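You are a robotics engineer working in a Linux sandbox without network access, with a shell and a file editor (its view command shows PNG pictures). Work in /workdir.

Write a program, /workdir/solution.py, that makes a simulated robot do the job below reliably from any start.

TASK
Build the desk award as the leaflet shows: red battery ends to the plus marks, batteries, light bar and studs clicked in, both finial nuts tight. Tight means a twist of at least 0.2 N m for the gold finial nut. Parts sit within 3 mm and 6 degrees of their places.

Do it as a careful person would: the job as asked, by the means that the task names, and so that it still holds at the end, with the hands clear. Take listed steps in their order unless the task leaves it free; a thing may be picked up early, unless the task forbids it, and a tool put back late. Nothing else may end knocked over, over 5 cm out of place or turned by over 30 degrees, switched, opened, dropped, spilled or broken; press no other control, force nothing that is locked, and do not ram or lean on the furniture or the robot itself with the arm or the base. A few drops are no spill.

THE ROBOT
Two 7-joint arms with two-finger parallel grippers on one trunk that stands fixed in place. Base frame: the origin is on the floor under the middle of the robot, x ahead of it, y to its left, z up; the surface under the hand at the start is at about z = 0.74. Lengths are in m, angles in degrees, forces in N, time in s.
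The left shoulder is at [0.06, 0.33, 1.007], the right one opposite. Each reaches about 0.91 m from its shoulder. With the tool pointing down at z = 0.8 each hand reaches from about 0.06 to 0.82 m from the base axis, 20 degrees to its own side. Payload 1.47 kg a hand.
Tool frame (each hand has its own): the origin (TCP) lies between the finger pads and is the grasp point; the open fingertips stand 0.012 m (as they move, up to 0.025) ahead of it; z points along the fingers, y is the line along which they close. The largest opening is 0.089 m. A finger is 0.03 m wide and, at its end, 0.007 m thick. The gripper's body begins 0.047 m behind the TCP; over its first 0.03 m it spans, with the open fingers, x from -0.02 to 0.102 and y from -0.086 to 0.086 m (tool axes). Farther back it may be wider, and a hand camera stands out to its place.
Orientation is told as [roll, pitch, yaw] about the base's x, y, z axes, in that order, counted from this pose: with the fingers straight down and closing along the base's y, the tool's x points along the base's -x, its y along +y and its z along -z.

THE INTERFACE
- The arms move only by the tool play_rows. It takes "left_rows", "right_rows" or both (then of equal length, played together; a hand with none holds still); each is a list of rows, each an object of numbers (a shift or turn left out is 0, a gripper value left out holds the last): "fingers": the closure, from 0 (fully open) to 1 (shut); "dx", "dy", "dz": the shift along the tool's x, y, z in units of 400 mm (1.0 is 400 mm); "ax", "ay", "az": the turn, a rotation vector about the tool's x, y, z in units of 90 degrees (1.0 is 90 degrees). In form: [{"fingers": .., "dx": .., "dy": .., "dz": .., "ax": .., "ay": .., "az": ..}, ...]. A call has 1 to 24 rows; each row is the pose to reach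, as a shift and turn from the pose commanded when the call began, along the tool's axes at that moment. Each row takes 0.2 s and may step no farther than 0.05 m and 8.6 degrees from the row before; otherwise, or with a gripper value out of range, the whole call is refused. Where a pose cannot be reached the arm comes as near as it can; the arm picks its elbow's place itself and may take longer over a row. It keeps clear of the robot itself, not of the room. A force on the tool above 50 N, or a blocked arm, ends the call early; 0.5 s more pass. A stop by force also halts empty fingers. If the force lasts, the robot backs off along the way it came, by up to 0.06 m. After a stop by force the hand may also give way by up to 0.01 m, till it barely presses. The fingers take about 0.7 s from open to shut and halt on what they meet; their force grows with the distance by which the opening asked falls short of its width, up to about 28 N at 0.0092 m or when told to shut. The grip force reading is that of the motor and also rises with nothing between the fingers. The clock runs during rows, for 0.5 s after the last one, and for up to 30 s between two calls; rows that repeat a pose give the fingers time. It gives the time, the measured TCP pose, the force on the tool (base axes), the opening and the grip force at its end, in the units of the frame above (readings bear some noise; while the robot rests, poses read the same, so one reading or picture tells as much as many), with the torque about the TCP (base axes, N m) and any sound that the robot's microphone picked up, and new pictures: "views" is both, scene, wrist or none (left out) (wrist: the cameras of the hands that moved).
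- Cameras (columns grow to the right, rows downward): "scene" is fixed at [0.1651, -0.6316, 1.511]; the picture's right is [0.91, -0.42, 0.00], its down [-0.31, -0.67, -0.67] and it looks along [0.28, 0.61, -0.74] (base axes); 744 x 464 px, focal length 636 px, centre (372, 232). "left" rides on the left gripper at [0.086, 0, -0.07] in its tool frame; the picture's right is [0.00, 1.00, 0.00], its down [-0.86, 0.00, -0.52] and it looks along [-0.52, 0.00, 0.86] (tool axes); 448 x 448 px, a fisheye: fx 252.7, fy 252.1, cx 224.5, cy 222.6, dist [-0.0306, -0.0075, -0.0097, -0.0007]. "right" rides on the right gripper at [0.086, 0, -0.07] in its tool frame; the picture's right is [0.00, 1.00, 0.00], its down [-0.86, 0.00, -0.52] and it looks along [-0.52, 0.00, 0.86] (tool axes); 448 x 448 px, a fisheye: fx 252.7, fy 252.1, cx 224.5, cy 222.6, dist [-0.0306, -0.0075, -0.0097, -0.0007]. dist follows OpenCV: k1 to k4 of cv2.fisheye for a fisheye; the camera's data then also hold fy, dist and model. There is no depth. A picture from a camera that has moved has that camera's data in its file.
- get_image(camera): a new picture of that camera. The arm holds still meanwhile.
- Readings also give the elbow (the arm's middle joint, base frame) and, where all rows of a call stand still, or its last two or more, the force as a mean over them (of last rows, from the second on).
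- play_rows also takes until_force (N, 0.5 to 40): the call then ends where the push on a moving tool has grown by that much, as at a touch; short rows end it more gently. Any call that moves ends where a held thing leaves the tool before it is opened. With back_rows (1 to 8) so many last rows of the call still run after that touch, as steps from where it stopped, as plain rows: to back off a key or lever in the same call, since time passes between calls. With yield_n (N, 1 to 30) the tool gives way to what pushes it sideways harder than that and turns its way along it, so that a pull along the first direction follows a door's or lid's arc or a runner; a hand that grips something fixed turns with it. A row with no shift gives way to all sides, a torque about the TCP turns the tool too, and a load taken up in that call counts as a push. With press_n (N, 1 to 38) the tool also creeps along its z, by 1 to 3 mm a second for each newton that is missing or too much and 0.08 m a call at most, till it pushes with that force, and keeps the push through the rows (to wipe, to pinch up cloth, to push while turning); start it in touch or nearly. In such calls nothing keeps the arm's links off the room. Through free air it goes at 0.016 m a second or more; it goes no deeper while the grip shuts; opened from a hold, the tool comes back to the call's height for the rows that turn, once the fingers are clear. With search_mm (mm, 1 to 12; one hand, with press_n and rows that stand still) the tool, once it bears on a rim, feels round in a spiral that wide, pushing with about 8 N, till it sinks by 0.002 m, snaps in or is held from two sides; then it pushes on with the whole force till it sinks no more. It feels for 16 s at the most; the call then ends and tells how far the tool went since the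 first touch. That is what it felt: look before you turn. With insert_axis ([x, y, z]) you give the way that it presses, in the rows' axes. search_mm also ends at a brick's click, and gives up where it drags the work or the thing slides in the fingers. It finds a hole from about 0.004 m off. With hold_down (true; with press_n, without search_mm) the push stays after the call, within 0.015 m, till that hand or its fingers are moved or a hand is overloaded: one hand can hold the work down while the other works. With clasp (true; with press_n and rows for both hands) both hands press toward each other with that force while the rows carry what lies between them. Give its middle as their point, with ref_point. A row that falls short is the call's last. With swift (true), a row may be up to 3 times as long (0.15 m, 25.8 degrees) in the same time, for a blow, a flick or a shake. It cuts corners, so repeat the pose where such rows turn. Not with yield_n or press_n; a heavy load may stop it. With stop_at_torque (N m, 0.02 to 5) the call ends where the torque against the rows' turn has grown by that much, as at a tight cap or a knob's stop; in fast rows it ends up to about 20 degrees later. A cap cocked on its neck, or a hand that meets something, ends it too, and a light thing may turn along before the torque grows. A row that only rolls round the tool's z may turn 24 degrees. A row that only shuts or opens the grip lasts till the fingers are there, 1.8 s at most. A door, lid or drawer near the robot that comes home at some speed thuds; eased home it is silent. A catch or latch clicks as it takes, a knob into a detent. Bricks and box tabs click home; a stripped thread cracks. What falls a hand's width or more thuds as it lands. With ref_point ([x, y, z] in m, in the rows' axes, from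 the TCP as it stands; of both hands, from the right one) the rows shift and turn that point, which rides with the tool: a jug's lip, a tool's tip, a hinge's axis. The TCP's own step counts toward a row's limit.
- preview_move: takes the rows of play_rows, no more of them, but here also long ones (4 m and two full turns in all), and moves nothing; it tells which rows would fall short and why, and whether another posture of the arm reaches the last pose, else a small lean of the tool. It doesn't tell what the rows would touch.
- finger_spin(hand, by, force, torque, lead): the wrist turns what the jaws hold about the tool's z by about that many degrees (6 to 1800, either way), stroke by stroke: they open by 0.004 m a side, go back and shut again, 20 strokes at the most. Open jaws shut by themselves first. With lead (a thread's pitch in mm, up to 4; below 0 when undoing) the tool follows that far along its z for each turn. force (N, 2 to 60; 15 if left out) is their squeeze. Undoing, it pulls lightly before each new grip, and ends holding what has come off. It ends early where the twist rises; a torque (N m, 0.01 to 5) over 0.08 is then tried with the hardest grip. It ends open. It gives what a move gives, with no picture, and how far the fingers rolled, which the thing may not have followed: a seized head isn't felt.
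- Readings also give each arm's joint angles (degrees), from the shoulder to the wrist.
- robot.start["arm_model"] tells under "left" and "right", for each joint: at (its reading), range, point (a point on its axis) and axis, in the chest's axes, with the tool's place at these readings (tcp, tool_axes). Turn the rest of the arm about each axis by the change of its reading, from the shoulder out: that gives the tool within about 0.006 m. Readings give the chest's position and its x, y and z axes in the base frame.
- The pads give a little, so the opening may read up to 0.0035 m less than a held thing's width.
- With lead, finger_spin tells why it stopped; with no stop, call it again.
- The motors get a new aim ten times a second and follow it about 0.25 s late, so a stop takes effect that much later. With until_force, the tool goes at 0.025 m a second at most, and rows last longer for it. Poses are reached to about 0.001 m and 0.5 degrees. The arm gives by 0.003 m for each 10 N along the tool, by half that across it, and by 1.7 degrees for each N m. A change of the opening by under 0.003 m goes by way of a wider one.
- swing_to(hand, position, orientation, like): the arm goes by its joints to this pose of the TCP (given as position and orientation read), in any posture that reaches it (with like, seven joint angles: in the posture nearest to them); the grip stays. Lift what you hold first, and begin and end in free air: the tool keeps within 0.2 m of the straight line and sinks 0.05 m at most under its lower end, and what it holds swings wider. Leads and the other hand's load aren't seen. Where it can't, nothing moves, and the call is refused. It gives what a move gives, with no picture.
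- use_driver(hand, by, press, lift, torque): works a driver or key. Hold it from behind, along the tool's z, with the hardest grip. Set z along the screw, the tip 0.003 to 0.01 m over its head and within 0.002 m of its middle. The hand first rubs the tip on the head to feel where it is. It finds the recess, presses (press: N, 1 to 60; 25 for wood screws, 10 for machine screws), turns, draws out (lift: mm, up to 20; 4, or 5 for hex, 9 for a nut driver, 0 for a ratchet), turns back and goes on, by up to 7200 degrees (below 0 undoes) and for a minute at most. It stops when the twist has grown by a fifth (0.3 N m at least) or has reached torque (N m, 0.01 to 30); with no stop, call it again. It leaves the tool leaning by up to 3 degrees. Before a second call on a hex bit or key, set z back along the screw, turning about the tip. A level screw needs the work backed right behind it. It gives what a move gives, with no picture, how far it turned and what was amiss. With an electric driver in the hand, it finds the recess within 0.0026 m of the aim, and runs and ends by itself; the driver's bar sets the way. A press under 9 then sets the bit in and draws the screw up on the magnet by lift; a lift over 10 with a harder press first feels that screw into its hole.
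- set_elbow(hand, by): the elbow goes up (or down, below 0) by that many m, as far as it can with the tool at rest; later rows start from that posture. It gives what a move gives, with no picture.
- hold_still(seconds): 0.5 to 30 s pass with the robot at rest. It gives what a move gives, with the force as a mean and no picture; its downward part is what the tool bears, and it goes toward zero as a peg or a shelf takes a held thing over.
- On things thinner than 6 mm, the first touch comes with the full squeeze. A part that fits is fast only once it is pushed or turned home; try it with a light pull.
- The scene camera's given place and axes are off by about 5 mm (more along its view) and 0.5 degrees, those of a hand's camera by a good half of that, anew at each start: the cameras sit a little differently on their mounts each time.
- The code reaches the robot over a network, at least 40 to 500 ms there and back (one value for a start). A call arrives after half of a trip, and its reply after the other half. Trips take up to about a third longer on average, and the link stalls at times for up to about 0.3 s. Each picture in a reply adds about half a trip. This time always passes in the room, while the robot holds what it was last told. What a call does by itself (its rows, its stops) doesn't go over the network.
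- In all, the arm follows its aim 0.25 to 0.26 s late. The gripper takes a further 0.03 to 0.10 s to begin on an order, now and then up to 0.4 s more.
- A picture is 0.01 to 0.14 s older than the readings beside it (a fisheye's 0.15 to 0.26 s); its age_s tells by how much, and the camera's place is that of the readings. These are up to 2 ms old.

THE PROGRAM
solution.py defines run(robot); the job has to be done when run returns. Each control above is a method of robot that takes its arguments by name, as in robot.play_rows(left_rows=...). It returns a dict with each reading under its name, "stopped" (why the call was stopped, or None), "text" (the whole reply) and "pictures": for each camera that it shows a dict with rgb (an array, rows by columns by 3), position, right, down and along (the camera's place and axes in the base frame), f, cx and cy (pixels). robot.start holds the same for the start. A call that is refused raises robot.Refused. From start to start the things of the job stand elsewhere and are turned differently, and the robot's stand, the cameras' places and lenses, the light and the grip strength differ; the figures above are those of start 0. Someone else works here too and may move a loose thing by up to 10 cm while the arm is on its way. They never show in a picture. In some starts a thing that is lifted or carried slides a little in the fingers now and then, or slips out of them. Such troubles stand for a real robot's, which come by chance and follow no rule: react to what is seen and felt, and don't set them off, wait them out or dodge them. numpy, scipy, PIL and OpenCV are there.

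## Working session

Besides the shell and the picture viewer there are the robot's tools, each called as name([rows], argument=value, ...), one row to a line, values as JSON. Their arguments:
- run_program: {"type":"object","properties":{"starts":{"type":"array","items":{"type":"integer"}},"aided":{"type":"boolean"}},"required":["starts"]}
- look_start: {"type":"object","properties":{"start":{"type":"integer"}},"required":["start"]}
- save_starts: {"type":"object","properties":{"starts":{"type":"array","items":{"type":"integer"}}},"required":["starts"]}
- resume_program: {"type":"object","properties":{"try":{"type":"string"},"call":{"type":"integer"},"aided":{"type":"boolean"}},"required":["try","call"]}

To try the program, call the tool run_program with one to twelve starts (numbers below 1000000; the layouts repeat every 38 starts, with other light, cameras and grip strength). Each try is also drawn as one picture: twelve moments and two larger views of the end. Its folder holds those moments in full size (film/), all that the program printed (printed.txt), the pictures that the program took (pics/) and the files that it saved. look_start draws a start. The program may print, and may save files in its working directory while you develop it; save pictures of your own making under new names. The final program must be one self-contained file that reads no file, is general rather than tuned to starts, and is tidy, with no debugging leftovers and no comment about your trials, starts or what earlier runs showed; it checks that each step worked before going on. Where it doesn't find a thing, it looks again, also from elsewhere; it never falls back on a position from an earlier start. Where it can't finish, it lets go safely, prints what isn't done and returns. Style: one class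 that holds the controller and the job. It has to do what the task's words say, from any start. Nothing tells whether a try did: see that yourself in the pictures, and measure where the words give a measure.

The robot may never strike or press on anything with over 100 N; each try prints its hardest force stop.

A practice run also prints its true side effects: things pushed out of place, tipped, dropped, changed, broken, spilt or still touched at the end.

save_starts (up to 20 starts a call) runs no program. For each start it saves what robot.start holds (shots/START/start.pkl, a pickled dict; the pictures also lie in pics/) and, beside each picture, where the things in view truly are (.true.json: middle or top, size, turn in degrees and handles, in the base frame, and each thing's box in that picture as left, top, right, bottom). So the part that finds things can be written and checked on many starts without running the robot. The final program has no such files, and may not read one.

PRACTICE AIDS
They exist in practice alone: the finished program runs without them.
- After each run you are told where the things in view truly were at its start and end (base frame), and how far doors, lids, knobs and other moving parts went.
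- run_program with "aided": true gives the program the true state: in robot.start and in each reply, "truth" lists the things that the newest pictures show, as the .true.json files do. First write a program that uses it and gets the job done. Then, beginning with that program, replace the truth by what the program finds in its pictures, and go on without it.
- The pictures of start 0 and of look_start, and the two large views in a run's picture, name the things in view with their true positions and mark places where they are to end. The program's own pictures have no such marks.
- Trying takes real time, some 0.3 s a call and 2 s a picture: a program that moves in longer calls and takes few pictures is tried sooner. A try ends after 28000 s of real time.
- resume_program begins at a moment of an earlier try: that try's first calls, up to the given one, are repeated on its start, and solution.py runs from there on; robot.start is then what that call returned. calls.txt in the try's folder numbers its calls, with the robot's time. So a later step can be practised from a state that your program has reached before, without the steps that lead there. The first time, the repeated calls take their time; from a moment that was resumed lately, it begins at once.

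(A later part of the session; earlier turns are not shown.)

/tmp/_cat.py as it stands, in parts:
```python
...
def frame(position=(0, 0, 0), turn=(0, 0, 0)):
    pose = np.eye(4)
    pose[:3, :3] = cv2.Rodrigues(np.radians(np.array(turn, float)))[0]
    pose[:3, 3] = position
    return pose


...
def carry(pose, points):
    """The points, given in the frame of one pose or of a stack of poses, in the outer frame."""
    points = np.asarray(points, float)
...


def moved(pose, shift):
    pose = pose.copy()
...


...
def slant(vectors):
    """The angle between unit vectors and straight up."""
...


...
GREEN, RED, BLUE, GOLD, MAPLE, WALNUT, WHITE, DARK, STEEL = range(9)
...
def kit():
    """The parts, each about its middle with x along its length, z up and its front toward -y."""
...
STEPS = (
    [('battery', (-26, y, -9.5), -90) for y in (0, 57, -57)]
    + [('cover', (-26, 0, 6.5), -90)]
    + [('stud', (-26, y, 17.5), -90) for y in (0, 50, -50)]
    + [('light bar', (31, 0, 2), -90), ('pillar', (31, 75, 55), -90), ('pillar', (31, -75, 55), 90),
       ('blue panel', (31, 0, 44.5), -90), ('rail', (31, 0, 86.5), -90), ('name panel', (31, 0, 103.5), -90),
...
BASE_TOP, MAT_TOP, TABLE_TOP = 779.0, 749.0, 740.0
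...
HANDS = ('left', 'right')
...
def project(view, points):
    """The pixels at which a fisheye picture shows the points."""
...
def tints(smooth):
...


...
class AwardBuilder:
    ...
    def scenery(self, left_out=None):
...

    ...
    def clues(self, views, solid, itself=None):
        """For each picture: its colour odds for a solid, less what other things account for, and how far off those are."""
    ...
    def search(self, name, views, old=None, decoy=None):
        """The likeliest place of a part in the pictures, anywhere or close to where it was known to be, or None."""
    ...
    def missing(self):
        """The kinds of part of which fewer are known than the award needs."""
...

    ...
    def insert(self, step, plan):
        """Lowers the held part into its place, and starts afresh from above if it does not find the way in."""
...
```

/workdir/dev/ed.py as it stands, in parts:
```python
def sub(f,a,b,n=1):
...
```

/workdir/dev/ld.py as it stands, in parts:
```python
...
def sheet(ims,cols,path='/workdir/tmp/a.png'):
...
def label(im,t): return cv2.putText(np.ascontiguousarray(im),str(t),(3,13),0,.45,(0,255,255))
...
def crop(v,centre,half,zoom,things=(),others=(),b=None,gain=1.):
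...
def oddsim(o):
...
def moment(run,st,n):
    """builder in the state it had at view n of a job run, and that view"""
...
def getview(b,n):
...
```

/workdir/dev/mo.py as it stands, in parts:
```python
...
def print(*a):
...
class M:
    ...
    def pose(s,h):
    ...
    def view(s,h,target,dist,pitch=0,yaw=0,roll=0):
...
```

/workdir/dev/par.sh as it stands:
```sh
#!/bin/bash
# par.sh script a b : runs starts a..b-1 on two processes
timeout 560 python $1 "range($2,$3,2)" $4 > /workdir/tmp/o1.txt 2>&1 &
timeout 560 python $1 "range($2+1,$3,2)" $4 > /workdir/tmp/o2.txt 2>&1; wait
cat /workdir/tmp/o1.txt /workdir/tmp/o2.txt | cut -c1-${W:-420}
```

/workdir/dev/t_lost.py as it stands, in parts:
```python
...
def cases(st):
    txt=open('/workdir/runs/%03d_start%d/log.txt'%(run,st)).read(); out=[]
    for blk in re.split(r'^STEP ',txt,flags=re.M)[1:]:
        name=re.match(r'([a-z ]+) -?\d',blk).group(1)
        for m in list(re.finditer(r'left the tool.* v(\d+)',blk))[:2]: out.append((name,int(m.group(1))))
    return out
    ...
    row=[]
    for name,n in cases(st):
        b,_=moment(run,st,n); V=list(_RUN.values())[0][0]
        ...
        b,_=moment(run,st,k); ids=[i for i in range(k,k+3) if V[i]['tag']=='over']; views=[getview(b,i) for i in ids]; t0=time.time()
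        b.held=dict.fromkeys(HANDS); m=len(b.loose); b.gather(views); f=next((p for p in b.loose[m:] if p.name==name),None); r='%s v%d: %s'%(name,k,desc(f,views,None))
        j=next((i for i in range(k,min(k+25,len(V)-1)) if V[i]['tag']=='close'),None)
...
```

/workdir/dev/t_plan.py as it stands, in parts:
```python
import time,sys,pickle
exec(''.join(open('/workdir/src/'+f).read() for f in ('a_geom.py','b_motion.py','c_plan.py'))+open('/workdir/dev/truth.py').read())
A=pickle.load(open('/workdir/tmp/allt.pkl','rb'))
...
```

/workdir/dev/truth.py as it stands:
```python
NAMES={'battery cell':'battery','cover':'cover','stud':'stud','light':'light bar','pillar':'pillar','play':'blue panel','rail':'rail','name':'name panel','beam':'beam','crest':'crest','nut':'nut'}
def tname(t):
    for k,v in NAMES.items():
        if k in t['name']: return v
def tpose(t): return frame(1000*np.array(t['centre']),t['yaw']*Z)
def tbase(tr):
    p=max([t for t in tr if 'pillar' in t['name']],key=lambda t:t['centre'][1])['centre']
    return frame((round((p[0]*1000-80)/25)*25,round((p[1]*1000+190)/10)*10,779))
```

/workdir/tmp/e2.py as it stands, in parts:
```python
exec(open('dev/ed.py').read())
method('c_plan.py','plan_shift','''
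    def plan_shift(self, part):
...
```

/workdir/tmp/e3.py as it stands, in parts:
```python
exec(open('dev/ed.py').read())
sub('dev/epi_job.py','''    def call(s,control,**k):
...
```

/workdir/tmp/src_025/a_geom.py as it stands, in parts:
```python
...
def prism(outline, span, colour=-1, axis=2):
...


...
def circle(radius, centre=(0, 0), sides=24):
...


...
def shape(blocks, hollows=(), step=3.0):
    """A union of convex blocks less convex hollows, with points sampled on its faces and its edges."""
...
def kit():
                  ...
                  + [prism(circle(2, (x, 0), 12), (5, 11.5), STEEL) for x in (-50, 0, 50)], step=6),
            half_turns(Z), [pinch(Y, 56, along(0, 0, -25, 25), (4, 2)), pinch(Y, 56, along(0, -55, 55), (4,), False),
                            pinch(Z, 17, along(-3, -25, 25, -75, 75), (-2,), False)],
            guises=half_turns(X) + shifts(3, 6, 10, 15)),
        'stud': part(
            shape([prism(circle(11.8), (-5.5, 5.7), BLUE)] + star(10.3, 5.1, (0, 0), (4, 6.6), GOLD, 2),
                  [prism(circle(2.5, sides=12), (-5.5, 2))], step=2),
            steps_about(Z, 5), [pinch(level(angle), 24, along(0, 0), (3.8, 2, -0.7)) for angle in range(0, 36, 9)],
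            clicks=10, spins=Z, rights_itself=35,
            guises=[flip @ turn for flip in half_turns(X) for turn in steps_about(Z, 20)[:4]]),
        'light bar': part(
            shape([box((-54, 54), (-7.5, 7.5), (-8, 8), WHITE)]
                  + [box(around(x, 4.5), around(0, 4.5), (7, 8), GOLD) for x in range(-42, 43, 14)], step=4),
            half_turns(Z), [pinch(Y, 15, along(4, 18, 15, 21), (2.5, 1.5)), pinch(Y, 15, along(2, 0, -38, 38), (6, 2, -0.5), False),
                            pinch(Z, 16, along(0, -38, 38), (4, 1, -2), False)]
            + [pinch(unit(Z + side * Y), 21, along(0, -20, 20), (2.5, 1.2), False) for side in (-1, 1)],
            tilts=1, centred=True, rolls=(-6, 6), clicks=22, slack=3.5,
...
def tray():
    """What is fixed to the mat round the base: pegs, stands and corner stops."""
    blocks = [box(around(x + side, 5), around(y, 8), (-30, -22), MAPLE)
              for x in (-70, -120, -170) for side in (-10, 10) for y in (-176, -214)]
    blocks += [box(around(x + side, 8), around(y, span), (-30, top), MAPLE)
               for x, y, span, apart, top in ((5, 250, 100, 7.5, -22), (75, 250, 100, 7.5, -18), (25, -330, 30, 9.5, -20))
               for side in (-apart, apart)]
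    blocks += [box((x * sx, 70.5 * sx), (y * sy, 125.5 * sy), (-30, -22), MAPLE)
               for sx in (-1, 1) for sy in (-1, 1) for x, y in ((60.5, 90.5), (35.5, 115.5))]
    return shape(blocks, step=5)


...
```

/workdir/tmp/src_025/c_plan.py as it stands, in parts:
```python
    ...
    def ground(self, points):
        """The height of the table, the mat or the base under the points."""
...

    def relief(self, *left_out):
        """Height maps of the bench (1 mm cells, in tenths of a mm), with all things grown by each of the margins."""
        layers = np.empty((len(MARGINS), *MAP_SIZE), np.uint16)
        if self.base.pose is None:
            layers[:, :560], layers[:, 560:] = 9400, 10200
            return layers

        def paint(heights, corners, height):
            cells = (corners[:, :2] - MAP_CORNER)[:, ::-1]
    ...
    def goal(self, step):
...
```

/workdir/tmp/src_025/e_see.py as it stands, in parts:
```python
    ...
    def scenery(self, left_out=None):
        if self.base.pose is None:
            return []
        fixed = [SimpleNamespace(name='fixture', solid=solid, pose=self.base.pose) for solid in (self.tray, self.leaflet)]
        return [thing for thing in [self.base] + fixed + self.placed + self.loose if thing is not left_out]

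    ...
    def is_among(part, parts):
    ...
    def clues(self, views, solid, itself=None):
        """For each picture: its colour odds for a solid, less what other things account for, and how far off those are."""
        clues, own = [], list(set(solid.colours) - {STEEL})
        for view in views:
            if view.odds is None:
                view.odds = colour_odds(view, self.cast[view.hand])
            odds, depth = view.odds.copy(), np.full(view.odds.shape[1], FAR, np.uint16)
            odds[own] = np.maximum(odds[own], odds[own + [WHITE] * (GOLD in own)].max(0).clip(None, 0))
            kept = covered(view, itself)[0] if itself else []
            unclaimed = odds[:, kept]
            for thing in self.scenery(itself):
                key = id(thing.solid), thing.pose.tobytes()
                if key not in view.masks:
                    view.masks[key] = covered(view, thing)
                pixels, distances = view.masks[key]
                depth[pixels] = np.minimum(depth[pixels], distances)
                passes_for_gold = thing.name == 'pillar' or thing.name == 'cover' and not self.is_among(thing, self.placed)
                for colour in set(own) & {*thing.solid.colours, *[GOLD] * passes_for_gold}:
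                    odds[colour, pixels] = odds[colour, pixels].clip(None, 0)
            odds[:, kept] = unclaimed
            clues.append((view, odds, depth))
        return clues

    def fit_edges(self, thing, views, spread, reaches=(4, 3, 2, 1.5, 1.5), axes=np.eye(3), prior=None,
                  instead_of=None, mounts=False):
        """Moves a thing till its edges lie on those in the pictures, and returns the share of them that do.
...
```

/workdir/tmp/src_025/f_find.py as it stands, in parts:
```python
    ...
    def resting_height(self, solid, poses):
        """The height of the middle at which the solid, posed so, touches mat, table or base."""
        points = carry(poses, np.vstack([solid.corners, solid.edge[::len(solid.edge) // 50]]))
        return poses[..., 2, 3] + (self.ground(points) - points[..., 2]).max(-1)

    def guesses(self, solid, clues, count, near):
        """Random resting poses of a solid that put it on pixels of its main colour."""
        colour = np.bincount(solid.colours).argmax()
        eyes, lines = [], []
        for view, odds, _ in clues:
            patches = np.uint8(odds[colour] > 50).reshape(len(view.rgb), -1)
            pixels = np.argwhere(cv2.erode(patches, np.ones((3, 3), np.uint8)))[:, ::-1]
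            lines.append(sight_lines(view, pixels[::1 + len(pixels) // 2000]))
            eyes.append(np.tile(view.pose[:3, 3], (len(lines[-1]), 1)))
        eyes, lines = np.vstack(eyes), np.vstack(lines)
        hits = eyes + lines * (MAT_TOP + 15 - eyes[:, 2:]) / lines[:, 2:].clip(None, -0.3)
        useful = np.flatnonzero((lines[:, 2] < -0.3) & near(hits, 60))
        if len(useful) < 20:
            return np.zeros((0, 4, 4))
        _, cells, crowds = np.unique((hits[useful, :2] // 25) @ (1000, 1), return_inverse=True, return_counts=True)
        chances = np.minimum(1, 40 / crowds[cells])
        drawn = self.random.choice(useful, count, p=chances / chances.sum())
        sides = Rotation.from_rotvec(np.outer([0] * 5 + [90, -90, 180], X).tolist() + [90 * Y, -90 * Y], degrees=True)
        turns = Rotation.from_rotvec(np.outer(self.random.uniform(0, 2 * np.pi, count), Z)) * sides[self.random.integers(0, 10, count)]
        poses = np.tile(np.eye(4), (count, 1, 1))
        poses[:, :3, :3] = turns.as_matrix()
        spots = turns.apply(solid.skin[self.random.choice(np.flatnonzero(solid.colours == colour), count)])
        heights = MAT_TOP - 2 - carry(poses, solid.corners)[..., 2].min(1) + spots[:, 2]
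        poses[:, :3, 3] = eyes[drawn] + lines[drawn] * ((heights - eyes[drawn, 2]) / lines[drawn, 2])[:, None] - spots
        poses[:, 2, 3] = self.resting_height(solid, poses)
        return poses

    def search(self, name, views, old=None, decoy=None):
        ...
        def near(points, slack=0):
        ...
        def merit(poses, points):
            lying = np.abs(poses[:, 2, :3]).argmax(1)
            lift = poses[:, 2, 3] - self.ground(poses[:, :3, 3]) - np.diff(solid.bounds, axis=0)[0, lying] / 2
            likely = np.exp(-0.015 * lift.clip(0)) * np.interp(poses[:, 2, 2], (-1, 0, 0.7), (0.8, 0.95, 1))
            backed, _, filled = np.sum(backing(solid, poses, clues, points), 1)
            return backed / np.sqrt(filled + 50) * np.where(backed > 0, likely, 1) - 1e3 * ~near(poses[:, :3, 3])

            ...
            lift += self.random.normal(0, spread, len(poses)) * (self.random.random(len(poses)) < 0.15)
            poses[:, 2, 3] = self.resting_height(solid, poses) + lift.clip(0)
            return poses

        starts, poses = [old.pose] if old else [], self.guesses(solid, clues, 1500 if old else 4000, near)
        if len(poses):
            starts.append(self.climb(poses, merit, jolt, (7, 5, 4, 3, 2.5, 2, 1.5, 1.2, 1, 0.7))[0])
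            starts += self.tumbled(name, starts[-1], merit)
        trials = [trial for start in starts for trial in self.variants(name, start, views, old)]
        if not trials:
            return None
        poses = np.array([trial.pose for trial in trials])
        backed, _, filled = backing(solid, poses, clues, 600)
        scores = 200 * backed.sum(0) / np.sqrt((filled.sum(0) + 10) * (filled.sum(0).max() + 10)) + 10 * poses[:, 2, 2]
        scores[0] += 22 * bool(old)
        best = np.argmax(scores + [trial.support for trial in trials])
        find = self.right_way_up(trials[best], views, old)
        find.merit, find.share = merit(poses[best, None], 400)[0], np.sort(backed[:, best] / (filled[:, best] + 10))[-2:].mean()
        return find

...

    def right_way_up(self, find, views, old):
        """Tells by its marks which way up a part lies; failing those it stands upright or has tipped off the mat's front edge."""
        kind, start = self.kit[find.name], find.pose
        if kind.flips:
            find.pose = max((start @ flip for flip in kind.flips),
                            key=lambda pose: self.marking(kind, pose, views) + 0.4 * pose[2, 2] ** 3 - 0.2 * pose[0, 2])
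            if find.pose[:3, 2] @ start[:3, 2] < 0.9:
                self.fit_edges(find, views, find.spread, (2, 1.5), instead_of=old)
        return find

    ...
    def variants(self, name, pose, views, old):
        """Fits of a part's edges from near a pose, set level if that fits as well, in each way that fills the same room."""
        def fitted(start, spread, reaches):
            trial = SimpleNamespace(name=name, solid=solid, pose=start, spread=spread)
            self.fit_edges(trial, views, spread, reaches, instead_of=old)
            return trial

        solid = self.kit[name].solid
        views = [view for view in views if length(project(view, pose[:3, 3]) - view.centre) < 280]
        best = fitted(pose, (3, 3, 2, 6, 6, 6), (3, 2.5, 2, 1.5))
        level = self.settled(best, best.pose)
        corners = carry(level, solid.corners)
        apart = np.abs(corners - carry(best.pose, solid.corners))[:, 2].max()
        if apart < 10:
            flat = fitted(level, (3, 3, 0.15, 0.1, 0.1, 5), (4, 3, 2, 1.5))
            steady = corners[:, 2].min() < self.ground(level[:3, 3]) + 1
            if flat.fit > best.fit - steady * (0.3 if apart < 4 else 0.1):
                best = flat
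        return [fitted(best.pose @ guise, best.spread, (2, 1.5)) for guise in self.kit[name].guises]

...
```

```bash
cd /workdir; ls -t dev | head -50 | tr '\n' ' '; cat > tmp/e1.py <<'EOF'
exec(open('dev/ed.py').read())
sub('c_plan.py','''    def relief(self, *left_out):''','''    def support(self, points):
        """Like the ground, but with the hollows of the base and the low parts that are fitted to it."""
        heights = self.ground(points)
        floors = [(carry(self.base.pose, hollow.corners), 0) for hollow in self.base.solid.hollows]
        tops = [(carry(part.pose, part.solid.blocks[0].corners), 1) for part in self.placed if part.pose[2, 3] < BASE_TOP + 30]
        for corners, end in floors + tops:
            low, high = corners.min(0), corners.max(0)
            inside = (np.abs(points - (low + high) / 2) < (high - low) / 2 + 2 - 4 * end)[..., :2].all(-1)
            heights = np.where(inside, (low, high)[end][2], heights)
        return heights

    def relief(self, *left_out):''')
sub('f_find.py','''touches mat, table or base."""''','''touches what is under it."""''')
sub('f_find.py','(self.ground(points) - points[..., 2])','(self.support(points) - points[..., 2])')
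sub('f_find.py','lift = poses[:, 2, 3] - self.ground(poses[:, :3, 3])','lift = poses[:, 2, 3] - self.support(poses[:, :3, 3])')
sub('f_find.py','self.ground(level[:3, 3]) + 1','self.support(level[:3, 3]) + 1')
sub('f_find.py','''        heights = MAT_TOP - 2 - carry(poses, solid.corners)[..., 2].min(1) + spots[:, 2]
''','''        floors = self.support(eyes[drawn] + lines[drawn] * (BASE_TOP + 5 - eyes[drawn, 2:]) / lines[drawn, 2:])
        heights = np.maximum(floors, MAT_TOP - 2) - carry(poses, solid.corners)[..., 2].min(1) + spots[:, 2]
''')
sub('e_see.py','[self.base] + fixed + self.placed + self.loose','[self.base] + self.placed + fixed + self.loose')
sub('e_see.py','''        clues, own = [], list(set(solid.colours) - {STEEL})
''','''        clues, own = [], list(set(solid.colours) - {STEEL})
        closed = any(part.name == 'cover' for part in self.placed)
''')
sub('e_see.py','''                passes_for_gold = thing.name == 'pillar' or thing.name == 'cover' and not self.is_among(thing, self.placed)
                for colour in set(own) & {*thing.solid.colours, *[GOLD] * passes_for_gold}:
''','''                colours = set(thing.solid.colours)
                if thing.name == 'pillar' or thing.name == 'cover' and not closed:
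                    colours.add(GOLD)
                elif thing.name == 'base' and closed:
                    colours.remove(WHITE)
                elif thing.name == 'cover':
                    odds[WALNUT, pixels] = view.odds[WALNUT, pixels]
                for colour in colours.intersection(own):
''')
sub('f_find.py','''        trials = [trial for start in starts for trial in self.variants(name, start, views, old)]
        if not trials:
            return None
''','''        step = STEPS[len(self.placed)]
        if step[0] == name and near(self.goal(step)[:3, 3]):
            starts += [moved(self.goal(step), height * Z) for height in (0, 7)]
        trials = [trial for start in starts for trial in self.variants(name, start, views, old)]
        if not trials:
            return None
        best = max(trials, key=lambda trial: trial.support)
        if 0.3 < best.fit < 0.62:
            trials += self.variants(name, self.propped(best, views, old), views, old)
''')
sub('f_find.py','''    def right_way_up(self''','''    def propped(self, find, views, old):
        """The pose near a find that fits its edges best if one side of it rests on something."""
        place = find.pose[:3, 3]
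        leans = [frame(place, carry(frame(turn=yaw * Z), tilt * X)) for tilt in (8, 17, 28) for yaw in range(0, 360, 45)]
        poses = np.array(leans) @ moved(find.pose, -place)
        poses[:, 2, 3] = self.resting_height(find.solid, poses)
        trials = [SimpleNamespace(solid=find.solid, pose=pose) for pose in [*poses, *moved(poses[:8], 9 * Z)]]
        for trial in trials:
            self.fit_edges(trial, views, (4, 4, 6, 6, 6, 5), (7, 5, 3, 2), instead_of=old)
        return max(trials, key=lambda trial: trial.support).pose

    def right_way_up(self''')
EOF
python tmp/e1.py; time W=700 dev/par.sh dev/t_lost.py 304 316
```

```text
par.sh t_lost.py drops.py epi_job.py tbsum.py t_tumble.py t_plan2.py t_in.py t_bw.py t_nut4.py t_nut3.py t_nut2.py t_g2.py t_g.py t_bat.py t_bo.py t_mv.py t_plus.py t_lb7.py t_tr.py t_j.py t_lb6.py t_lb5.py t_chk.py t_lb4.py t_plan3.py t_near2.py t_near.py exp_near.py NOTES.md t_x.py t_nut.py t_re.py chk.py exp_drift.py exp_slide.py epi_pop.py t_why.py vw.py ins.py step.sh t_dbg2.py t_dbg.py t_case2.py t_refine.py t_case.py mk.sh t_lb3.py t_face.py t_lb2.py 304 10 blue panel v58: s0.97 f0.74 BAD e[-1,0,1] t96/82 > s0.68 f0.65 BAD e[-1,0,1] t97/82
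306 3 
308 2 light bar v29: s0.88 f0.77 at[22,179,-19] t77 > s0.58 f0.58 at[21,179,-22] t90
310 4 
312 7 battery v176: none | stud v408: s0.79 f0.53 BAD e[-2,1,0] t102/179 | stud v652: none
314 7 
305 8 light bar v29: s0.65 f0.83 at[30,0,5] t56 | pillar v218: s0.62 f0.55 BAD e[11,-15,-29] t72/41 > s0.70 f0.75 BAD e[-4,-2,-1] t36/41 | nut v489: ok > s0.07 f0.80 weak e[-1,2,0] t0/0
307 6 light bar v35: s0.80 f0.84 at[30,0,4] t57
309 4 stud v223: none
311 8 light bar v26: none | blue panel v603: ok > s0.85 f0.34 weak e[-2,-1,0] t0/5
313 9 light bar v29: none | pillar v458: ok > s0.21 f0.84 weak e[0,0,1] t36/37 | pillar v474: none | pillar v483: s0.87 f0.84 BAD e[1,-1,0] t149/30 > s0.95 f0.74 BAD e[1,-1,0] t150/30 | blue panel v506: none
315 3 
real	1m10.337s
user	2m7.263s
sys	0m1.668s
```

```bash
cd /workdir; cat dev/vw.py; cat > dev/t_v.py <<'EOF'
exec(open('/workdir/dev/ld.py').read())
ims=[]
for st,k,name in eval(sys.argv[2]):
    b,_=moment(int(sys.argv[1]),st,k)
    for i in range(k,k+3):
        v=getview(b,i); ims.append(label(cv2.resize(v.rgb,(336,336),interpolation=cv2.INTER_AREA),'%d v%d %s'%(st,i,name)))
        print(st,i,[(np.round(1000*np.array(t['centre'])-b.base.pose[:3,3]).tolist(),t['tilt']) for t in v.truth or [] if tname(t)==name])
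sheet(ims,6)
EOF
python dev/t_v.py 25 "[(312,176,'battery'),(312,652,'stud'),(309,223,'stud'),(313,29,'light bar'),(313,474,'pillar'),(313,506,'blue panel')]"
```

```text
exec(open('/workdir/dev/ld.py').read())
# vw.py run "[(st,n,name or None),...]" cols half zoom
ims=[]; run=int(sys.argv[1]); cols,half,zoom=(int(sys.argv[3]),int(sys.argv[4]),float(sys.argv[5])) if len(sys.argv)>3 else (4,223,.85)
for st,n,name in eval(sys.argv[2]):
    b,v=moment(run,st,n); W=list(_RUN.values())[0][1]
    b2,_=moment(run,st,min(n+1,len(W)-1)); things=[p for p in b2.loose+b2.placed if p.name==name]+[p for p in [moment(run,st,n)[0].held[v.hand]] if p and p.name==name]
    things.sort(key=lambda p:length(project(v,p.pose[:3,3])-v.centre))
    c=things[0].pose[:3,3] if things and half<200 else carry(v.pose,(0,0,100))
    ims.append(label(crop(v,c,half,zoom,things[:1]),'%d v%d %s'%(st,n,v.tag)))
sheet(ims,cols)
312 176 [([-10.0, 11.0, -7.0], 65), ([25.0, -133.0, -8.0], 43), ([-26.0, -349.0, -23.0], 0)]
312 177 [([-10.0, 11.0, -7.0], 65), ([25.0, -133.0, -8.0], 43), ([-26.0, -349.0, -23.0], 0)]
312 178 [([-10.0, 11.0, -7.0], 65), ([25.0, -133.0, -8.0], 43), ([-26.0, -349.0, -23.0], 0)]
312 652 [([-27.0, -1.0, 18.0], 1), ([-134.0, 153.0, -25.0], 180), ([-27.0, 49.0, 18.0], 1)]
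312 653 [([-27.0, -1.0, 18.0], 1), ([-134.0, 153.0, -25.0], 180), ([-27.0, 49.0, 18.0], 1)]
312 654 [([-27.0, -1.0, 18.0], 1), ([-134.0, 153.0, -25.0], 180), ([-27.0, 49.0, 18.0], 1)]
309 223 [([-25.0, -1.0, 18.0], 0), ([-8.0, 42.0, 17.0], 180), ([-82.0, -235.0, -25.0], 0)]
309 224 [([-25.0, -1.0, 18.0], 0), ([-8.0, 42.0, 17.0], 180), ([-82.0, -235.0, -25.0], 0)]
309 225 [([-25.0, -1.0, 18.0], 0), ([-8.0, 42.0, 17.0], 180), ([-82.0, -235.0, -25.0], 0)]
313 29 []
313 30 []
313 31 []
313 474 [([137.0, -88.0, 27.0], 34), ([30.0, 75.0, 55.0], 0)]
313 475 [([137.0, -88.0, 27.0], 34), ([30.0, 75.0, 55.0], 0)]
313 476 [([137.0, -88.0, 27.0], 34), ([30.0, 75.0, 55.0], 0)]
313 506 [([71.0, 248.0, 5.0], 5)]
313 507 [([71.0, 248.0, 5.0], 5)]
313 508 [([71.0, 248.0, 5.0], 5)]
```

View /workdir/tmp/a.png

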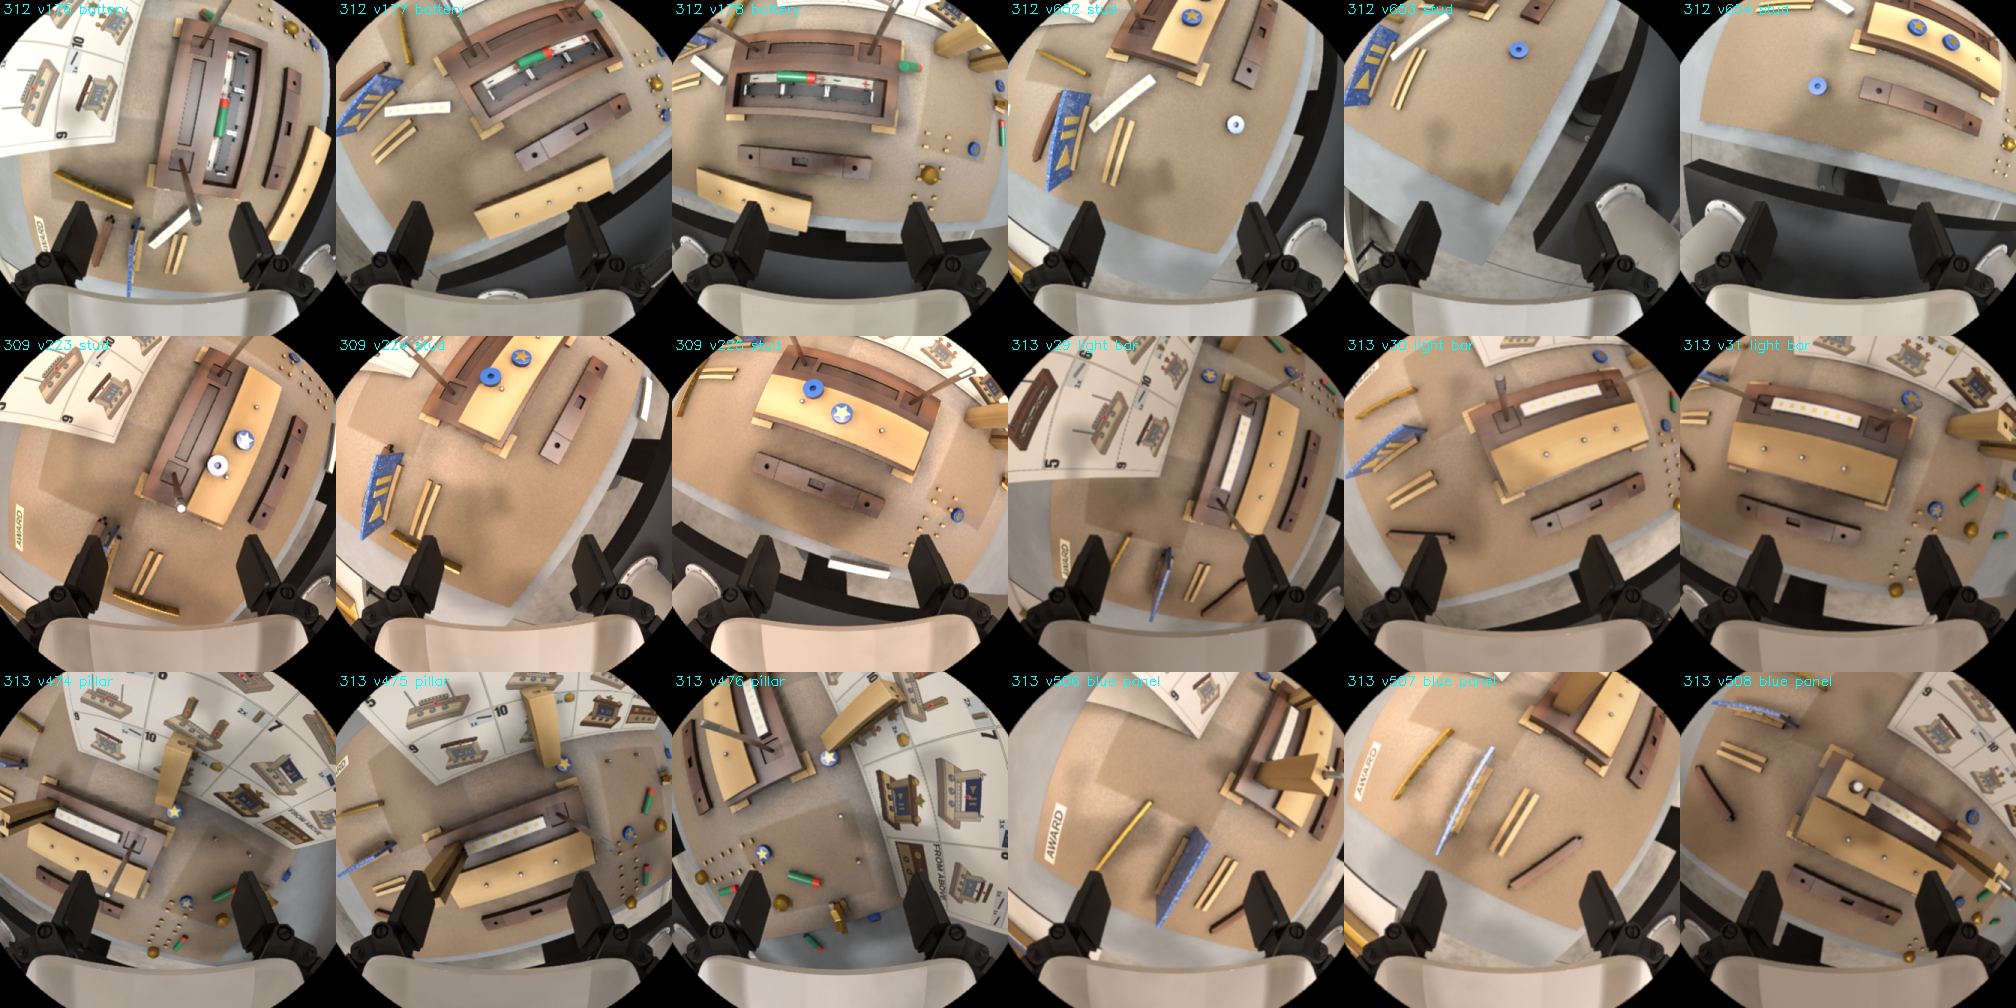

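```bash
cd /workdir; cat > dev/t_v2.py <<'EOF'
exec(open('/workdir/dev/ld.py').read())
ims=[]
for st,k,name in eval(sys.argv[2]):
    b,_=moment(int(sys.argv[1]),st,k); b.held=dict.fromkeys(HANDS)
    views=[getview(b,i) for i in range(k,k+3)]
    print(st,name,'missing',b.missing(),'known',[(p.pose-b.base.pose)[:3,3].round().tolist() for p in b.loose if p.name==name])
    for _ in range(3):
        f=b.search(name,views)
        print('   ',f and ((f.pose-b.base.pose)[:3,3].round().tolist(),round(slant(f.pose[:3,2])),round(f.share,2),round(f.fit,2)))
    cl=b.clues(views,b.kit[name].solid)
    for v,o,d in cl:
        w=SimpleNamespace(**v.__dict__); w.rgb=(v.rgb*.5+.5*oddsim(o.reshape(9,448,448)*np.isin(range(9),b.kit[name].solid.colours)[:,None,None])).astype(np.uint8)
        ims.append(label(crop(w,f.pose[:3,3],80,2,[f] if f else [],b.scenery()),'%d %s'%(st,name)))
sheet(ims,6)
EOF
python dev/t_v2.py 25 "[(312,176,'battery'),(312,652,'stud'),(309,223,'stud'),(313,29,'light bar'),(313,474,'pillar'),(313,506,'blue panel')]"
```

```text
312 battery missing ['battery'] known [[-25.0, -349.0, -23.0], [-10.0, 13.0, 7.0]]
    ([24.0, -123.0, -6.0], 95, np.float64(0.48), np.float64(0.55))
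    ([26.0, -133.0, -8.0], 47, np.float64(0.66), np.float64(0.93))
    ([26.0, -133.0, -8.0], 88, np.float64(0.7), np.float64(0.9))
312 stud missing ['battery', 'stud'] known []
    ([-26.0, 50.0, 18.0], 2, np.float64(-0.01), np.float64(0.96))
    ([-26.0, 50.0, 18.0], 2, np.float64(-0.01), np.float64(0.96))
    ([-26.0, 50.0, 18.0], 2, np.float64(-0.01), np.float64(0.96))
309 stud missing ['battery', 'stud'] known [[-83.0, -234.0, -24.0]]
    ([-26.0, -0.0, 18.0], 3, np.float64(-0.01), np.float64(0.93))
    ([-26.0, -0.0, 18.0], 3, np.float64(-0.01), np.float64(0.93))
    ([-26.0, -0.0, 18.0], 3, np.float64(-0.01), np.float64(0.93))
313 light bar missing ['light bar'] known []
    None
    None
    NoneTraceback (most recent call last):
  File "/workdir/dev/t_v2.py", line 13, in <module>
    ims.append(label(crop(w,f.pose[:3,3],80,2,[f] if f else [],b.scenery()),'%d %s'%(st,name)))
                            ^^^^^^
AttributeError: 'NoneType' object has no attribute 'pose'
```

View /workdir/tmp/a.png

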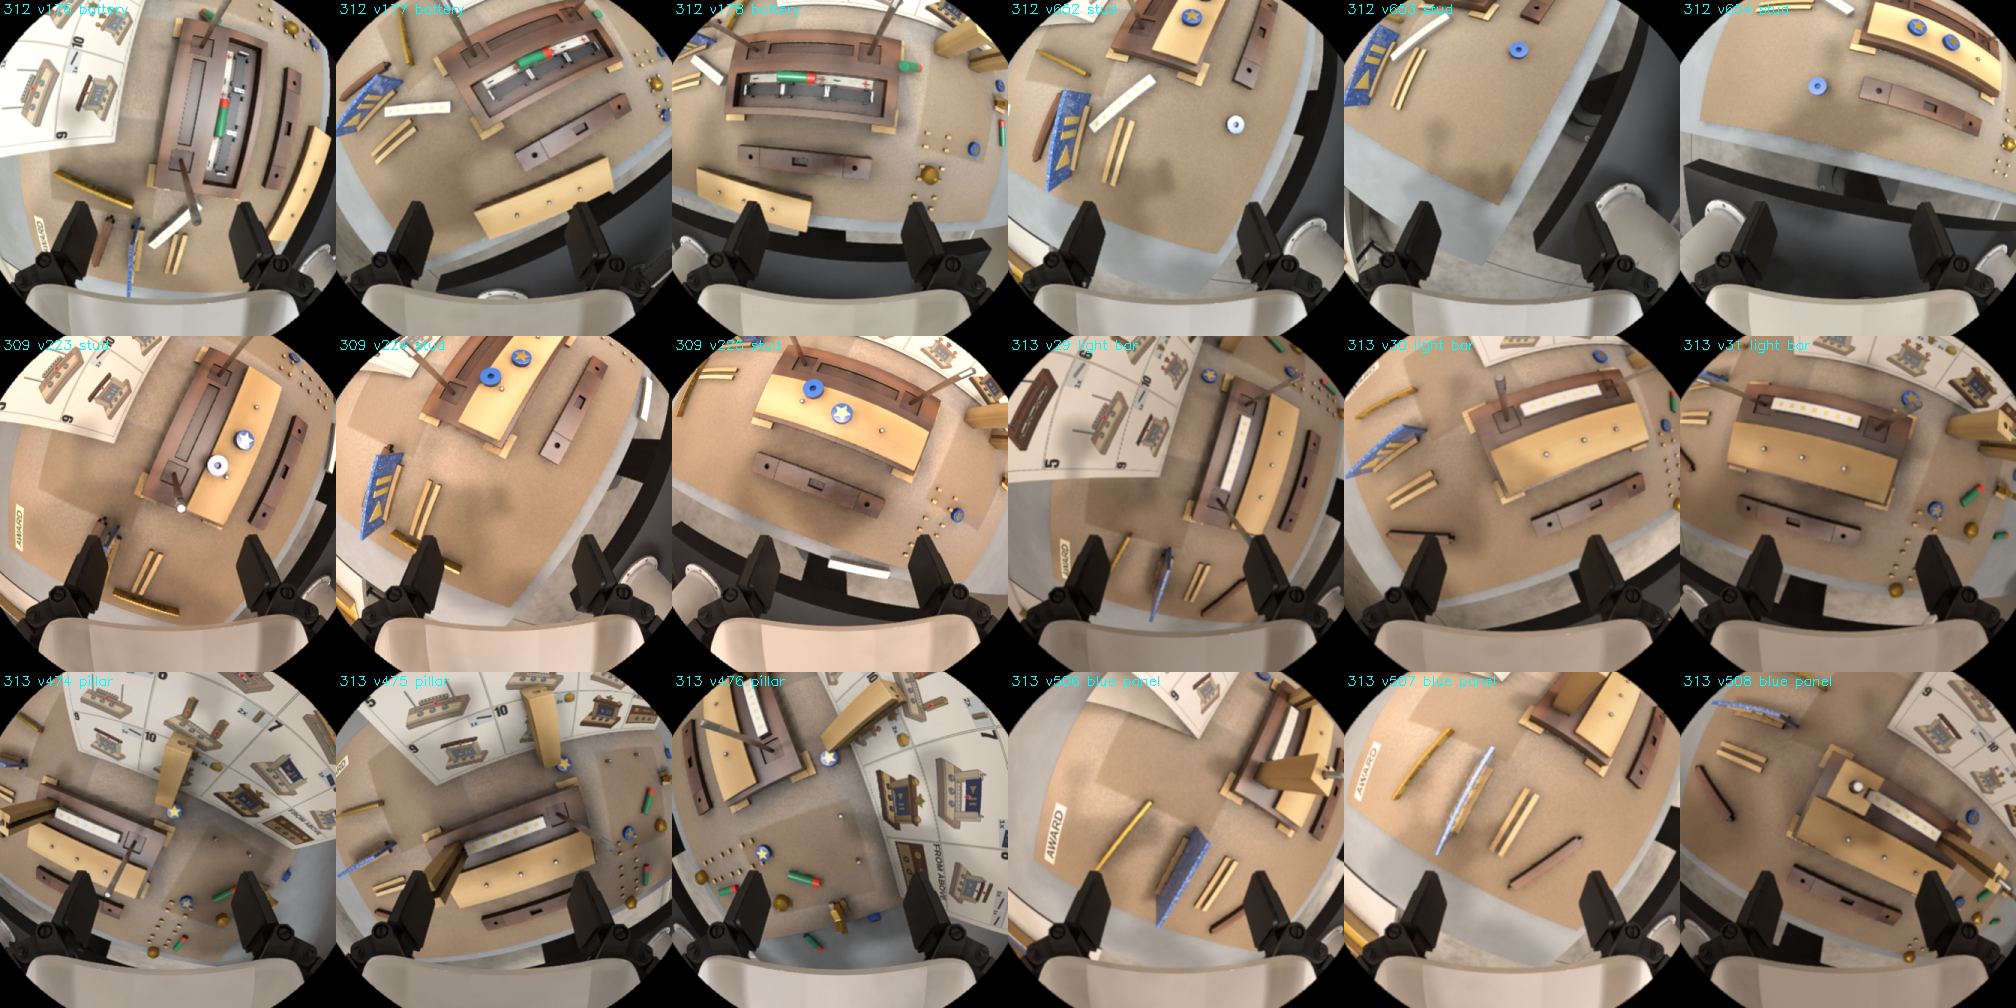

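```bash
cd /workdir; python - <<'EOF'
exec(open('dev/ed.py').read())
sub('dev/t_lost.py',"name=re.match(r'([a-z ]+) -?\\d',blk).group(1)","name,yy=re.match(r'([a-z ]+) (-?\\d+)',blk).groups()")
sub('dev/t_lost.py',"out.append((name,int(m.group(1))))","out.append((name,int(m.group(1)),int(yy)))")
sub('dev/t_lost.py',"for name,n in cases(st):","for name,n,yy in cases(st):")
sub('dev/t_lost.py',"        b.held=dict.fromkeys(HANDS); m=","        i=next(i for i,x in enumerate(STEPS) if x[0]==name and x[1][1]==yy); STEPS.insert(len(b.placed),STEPS.pop(i))\n        b.held=dict.fromkeys(HANDS); m=")
sub('dev/t_v2.py',"for st,k,name in","for st,k,name,at in")
sub('dev/t_v2.py',"crop(w,f.pose[:3,3]","crop(w,b.base.pose[:3,3]+at")
sub('dev/t_v2.py',"    cl=b.clues","    for v in views: print('    tint',(tints(v.smooth)-[*b.cast[v.hand],0])[tuple(project(v,b.base.pose[:3,3]+at).round().astype(int)[::-1])].round(2))\n    cl=b.clues")
EOF
python dev/t_v2.py 25 "[(313,29,'light bar',(31,7,10)),(313,474,'pillar',(137,-88,27)),(313,506,'blue panel',(71,248,5)),(312,408,'stud',(-26,0,0))]"
```

```text
313 light bar missing ['light bar'] known []
    None
    None
    None
    tint [-0.03  0.06  0.49]
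    tint [-0.03  0.07  0.49]
    tint [-0.02  0.03  0.44]
313 pillar missing ['light bar'] known [[138.0, -88.0, 28.0]]
    ([151.0, -321.0, -17.0], 90, np.float64(0.27), np.float64(0.38))
    ([161.0, -321.0, -17.0], 90, np.float64(0.24), np.float64(0.37))
    ([148.0, -319.0, -17.0], 90, np.float64(0.22), np.float64(0.61))
    tint [ 0.09 -0.24 -0.14]
    tint [ 0.08 -0.26 -0.02]
    tint [ 0.08 -0.21  0.11]
313 blue panel missing ['light bar', 'blue panel'] known []
    ([73.0, 247.0, 5.0], 0, np.float64(0.23), np.float64(0.43))
    ([73.0, 247.0, 5.0], 0, np.float64(0.24), np.float64(0.44))
    ([73.0, 247.0, 5.0], 0, np.float64(0.23), np.float64(0.42))
    tint [-0.08  0.25 -0.41]
    tint [0.08 0.02 0.24]
    tint [ 0.06 -0.11 -0.08]
312 stud missing ['stud'] known [[-184.0, -192.0, -24.0], [66.0, -336.0, -24.0]]
    ([-14.0, 11.0, 22.0], 145, np.float64(0.87), np.float64(0.57))
    ([-14.0, 14.0, 25.0], 90, np.float64(0.83), np.float64(0.41))
    ([-13.0, 11.0, 20.0], 111, np.float64(0.93), np.float64(0.49))
    tint [-0.08  0.13  0.33]
    tint [ 0.03 -0.1   0.15]
    tint [ 0.04 -0.13  0.31]
```

View /workdir/tmp/a.png

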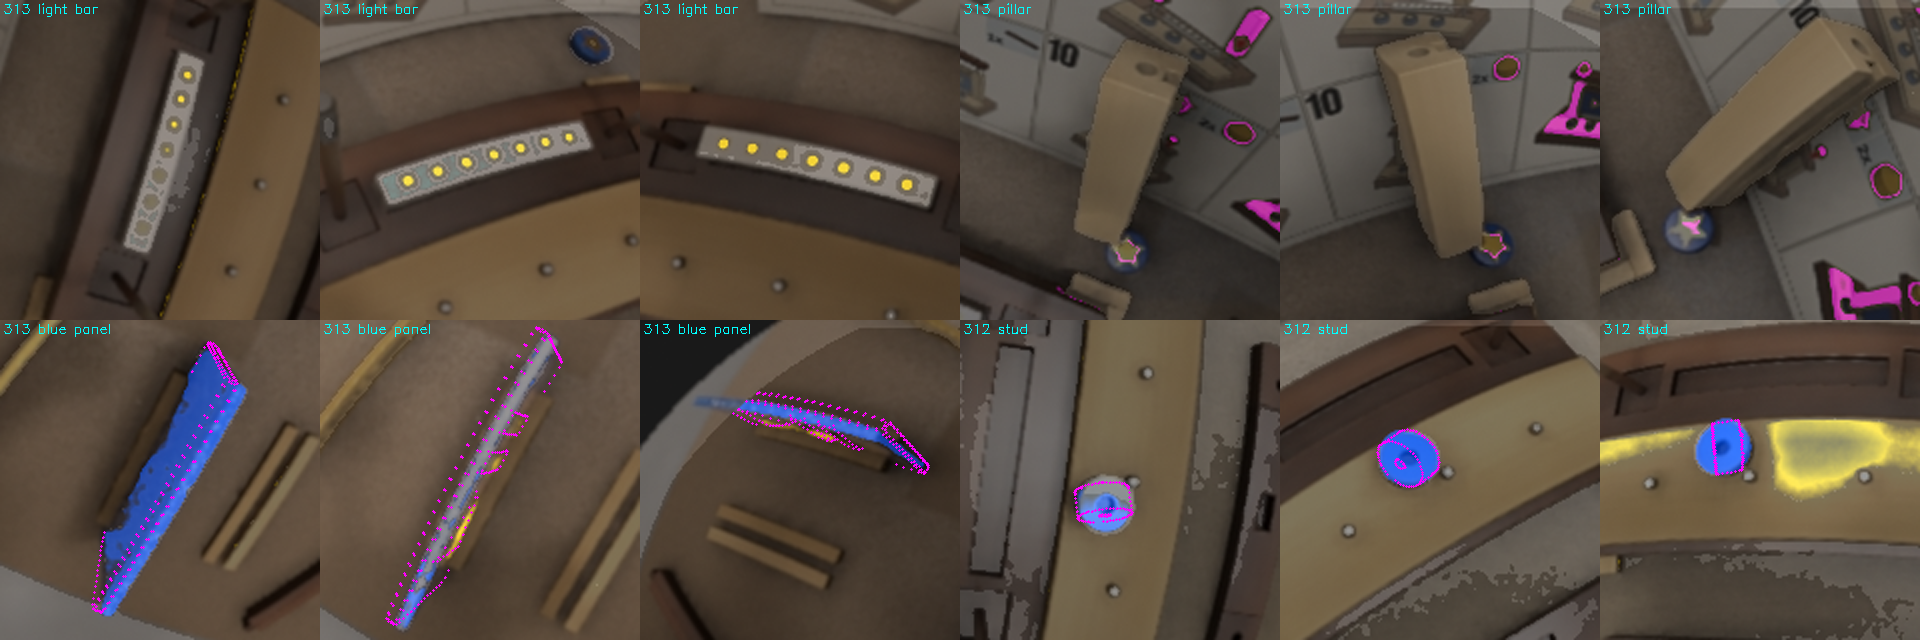

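```bash
cd /workdir; cat > tmp/e2.py <<'EOF'
exec(open('dev/ed.py').read())
sub('a_geom.py','clicks=10, spins=Z, rights_itself=35,','clicks=10, spins=Z, rights_itself=35, tumbles=(180,),')
sub('f_find.py','(0.3 if apart < 4 else 0.1)','(0.3 if apart < 4 and flat.fit > 0.5 else 0.1)')
sub('a_geom.py','''    return shape(blocks, step=5)
''','''    blocks += [prism(circle(3, (80, y), 12), (-30, -13), STEEL) for y in (-190, -260)]
    return shape(blocks, step=5)
''')
sub('a_geom.py','pegs, stands and corner stops','pegs, stands, corner stops and pins')
EOF
python tmp/e2.py; time W=700 dev/par.sh dev/t_lost.py 304 316; head -30 dev/t_re.py
```

```text
304 10 blue panel v58: none
306 3 
308 2 light bar v29: s0.78 f0.74 at[21,178,-22] t89 > s0.58 f0.60 at[21,179,-22] t90
310 4 
312 7 
314 7 
305 8 light bar v29: s0.65 f0.83 at[30,0,5] t56 | pillar v218: s0.62 f0.55 BAD e[11,-15,-29] t72/41 > s0.70 f0.75 BAD e[-4,-2,-1] t36/41 | nut v489: ok > s0.07 f0.80 weak e[-1,2,0] t0/0
307 6 light bar v35: s0.80 f0.84 at[30,0,4] t57 | beam v639: none
309 4 cover v156: none
311 8 light bar v26: none
313 9 light bar v29: none | pillar v458: s0.71 f0.56 BAD e[15,-14,-32] t71/37 > s0.19 f0.34 BAD e[-6,-5,5] t13/37 | pillar v474: none
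315 3 
exec(open('/workdir/dev/ld.py').read())
# t_re.py "[(run,st,[views],name),..]": re-measure a part in the given views
for run,st,ns,name in eval(sys.argv[1]):
    b,v=moment(run,st,ns[0]); V=[getview(b,n) for n in ns]
    part=min([p for p in b.loose if p.name==name],key=lambda p:length(project(V[-1],p.pose[:3,3])-V[-1].centre))
    t=min([t for v in V for t in v.truth if tname(t)==name],key=lambda t:length(1000*np.array(t['centre'])-part.pose[:3,3]))
    for k in range(3):
        t0=time.time(); f=b.search(name,V,part)
        print(st,ns,name,'err',(f.pose[:3,3]-1000*np.array(t['centre'])).round(1),'tilt %d true %d fit %.2f'%(slant(f.pose[:3,2]),t['tilt'],f.fit),'%.1fs'%(time.time()-t0))
real	1m38.789s
user	2m54.896s
sys	0m1.741s
```

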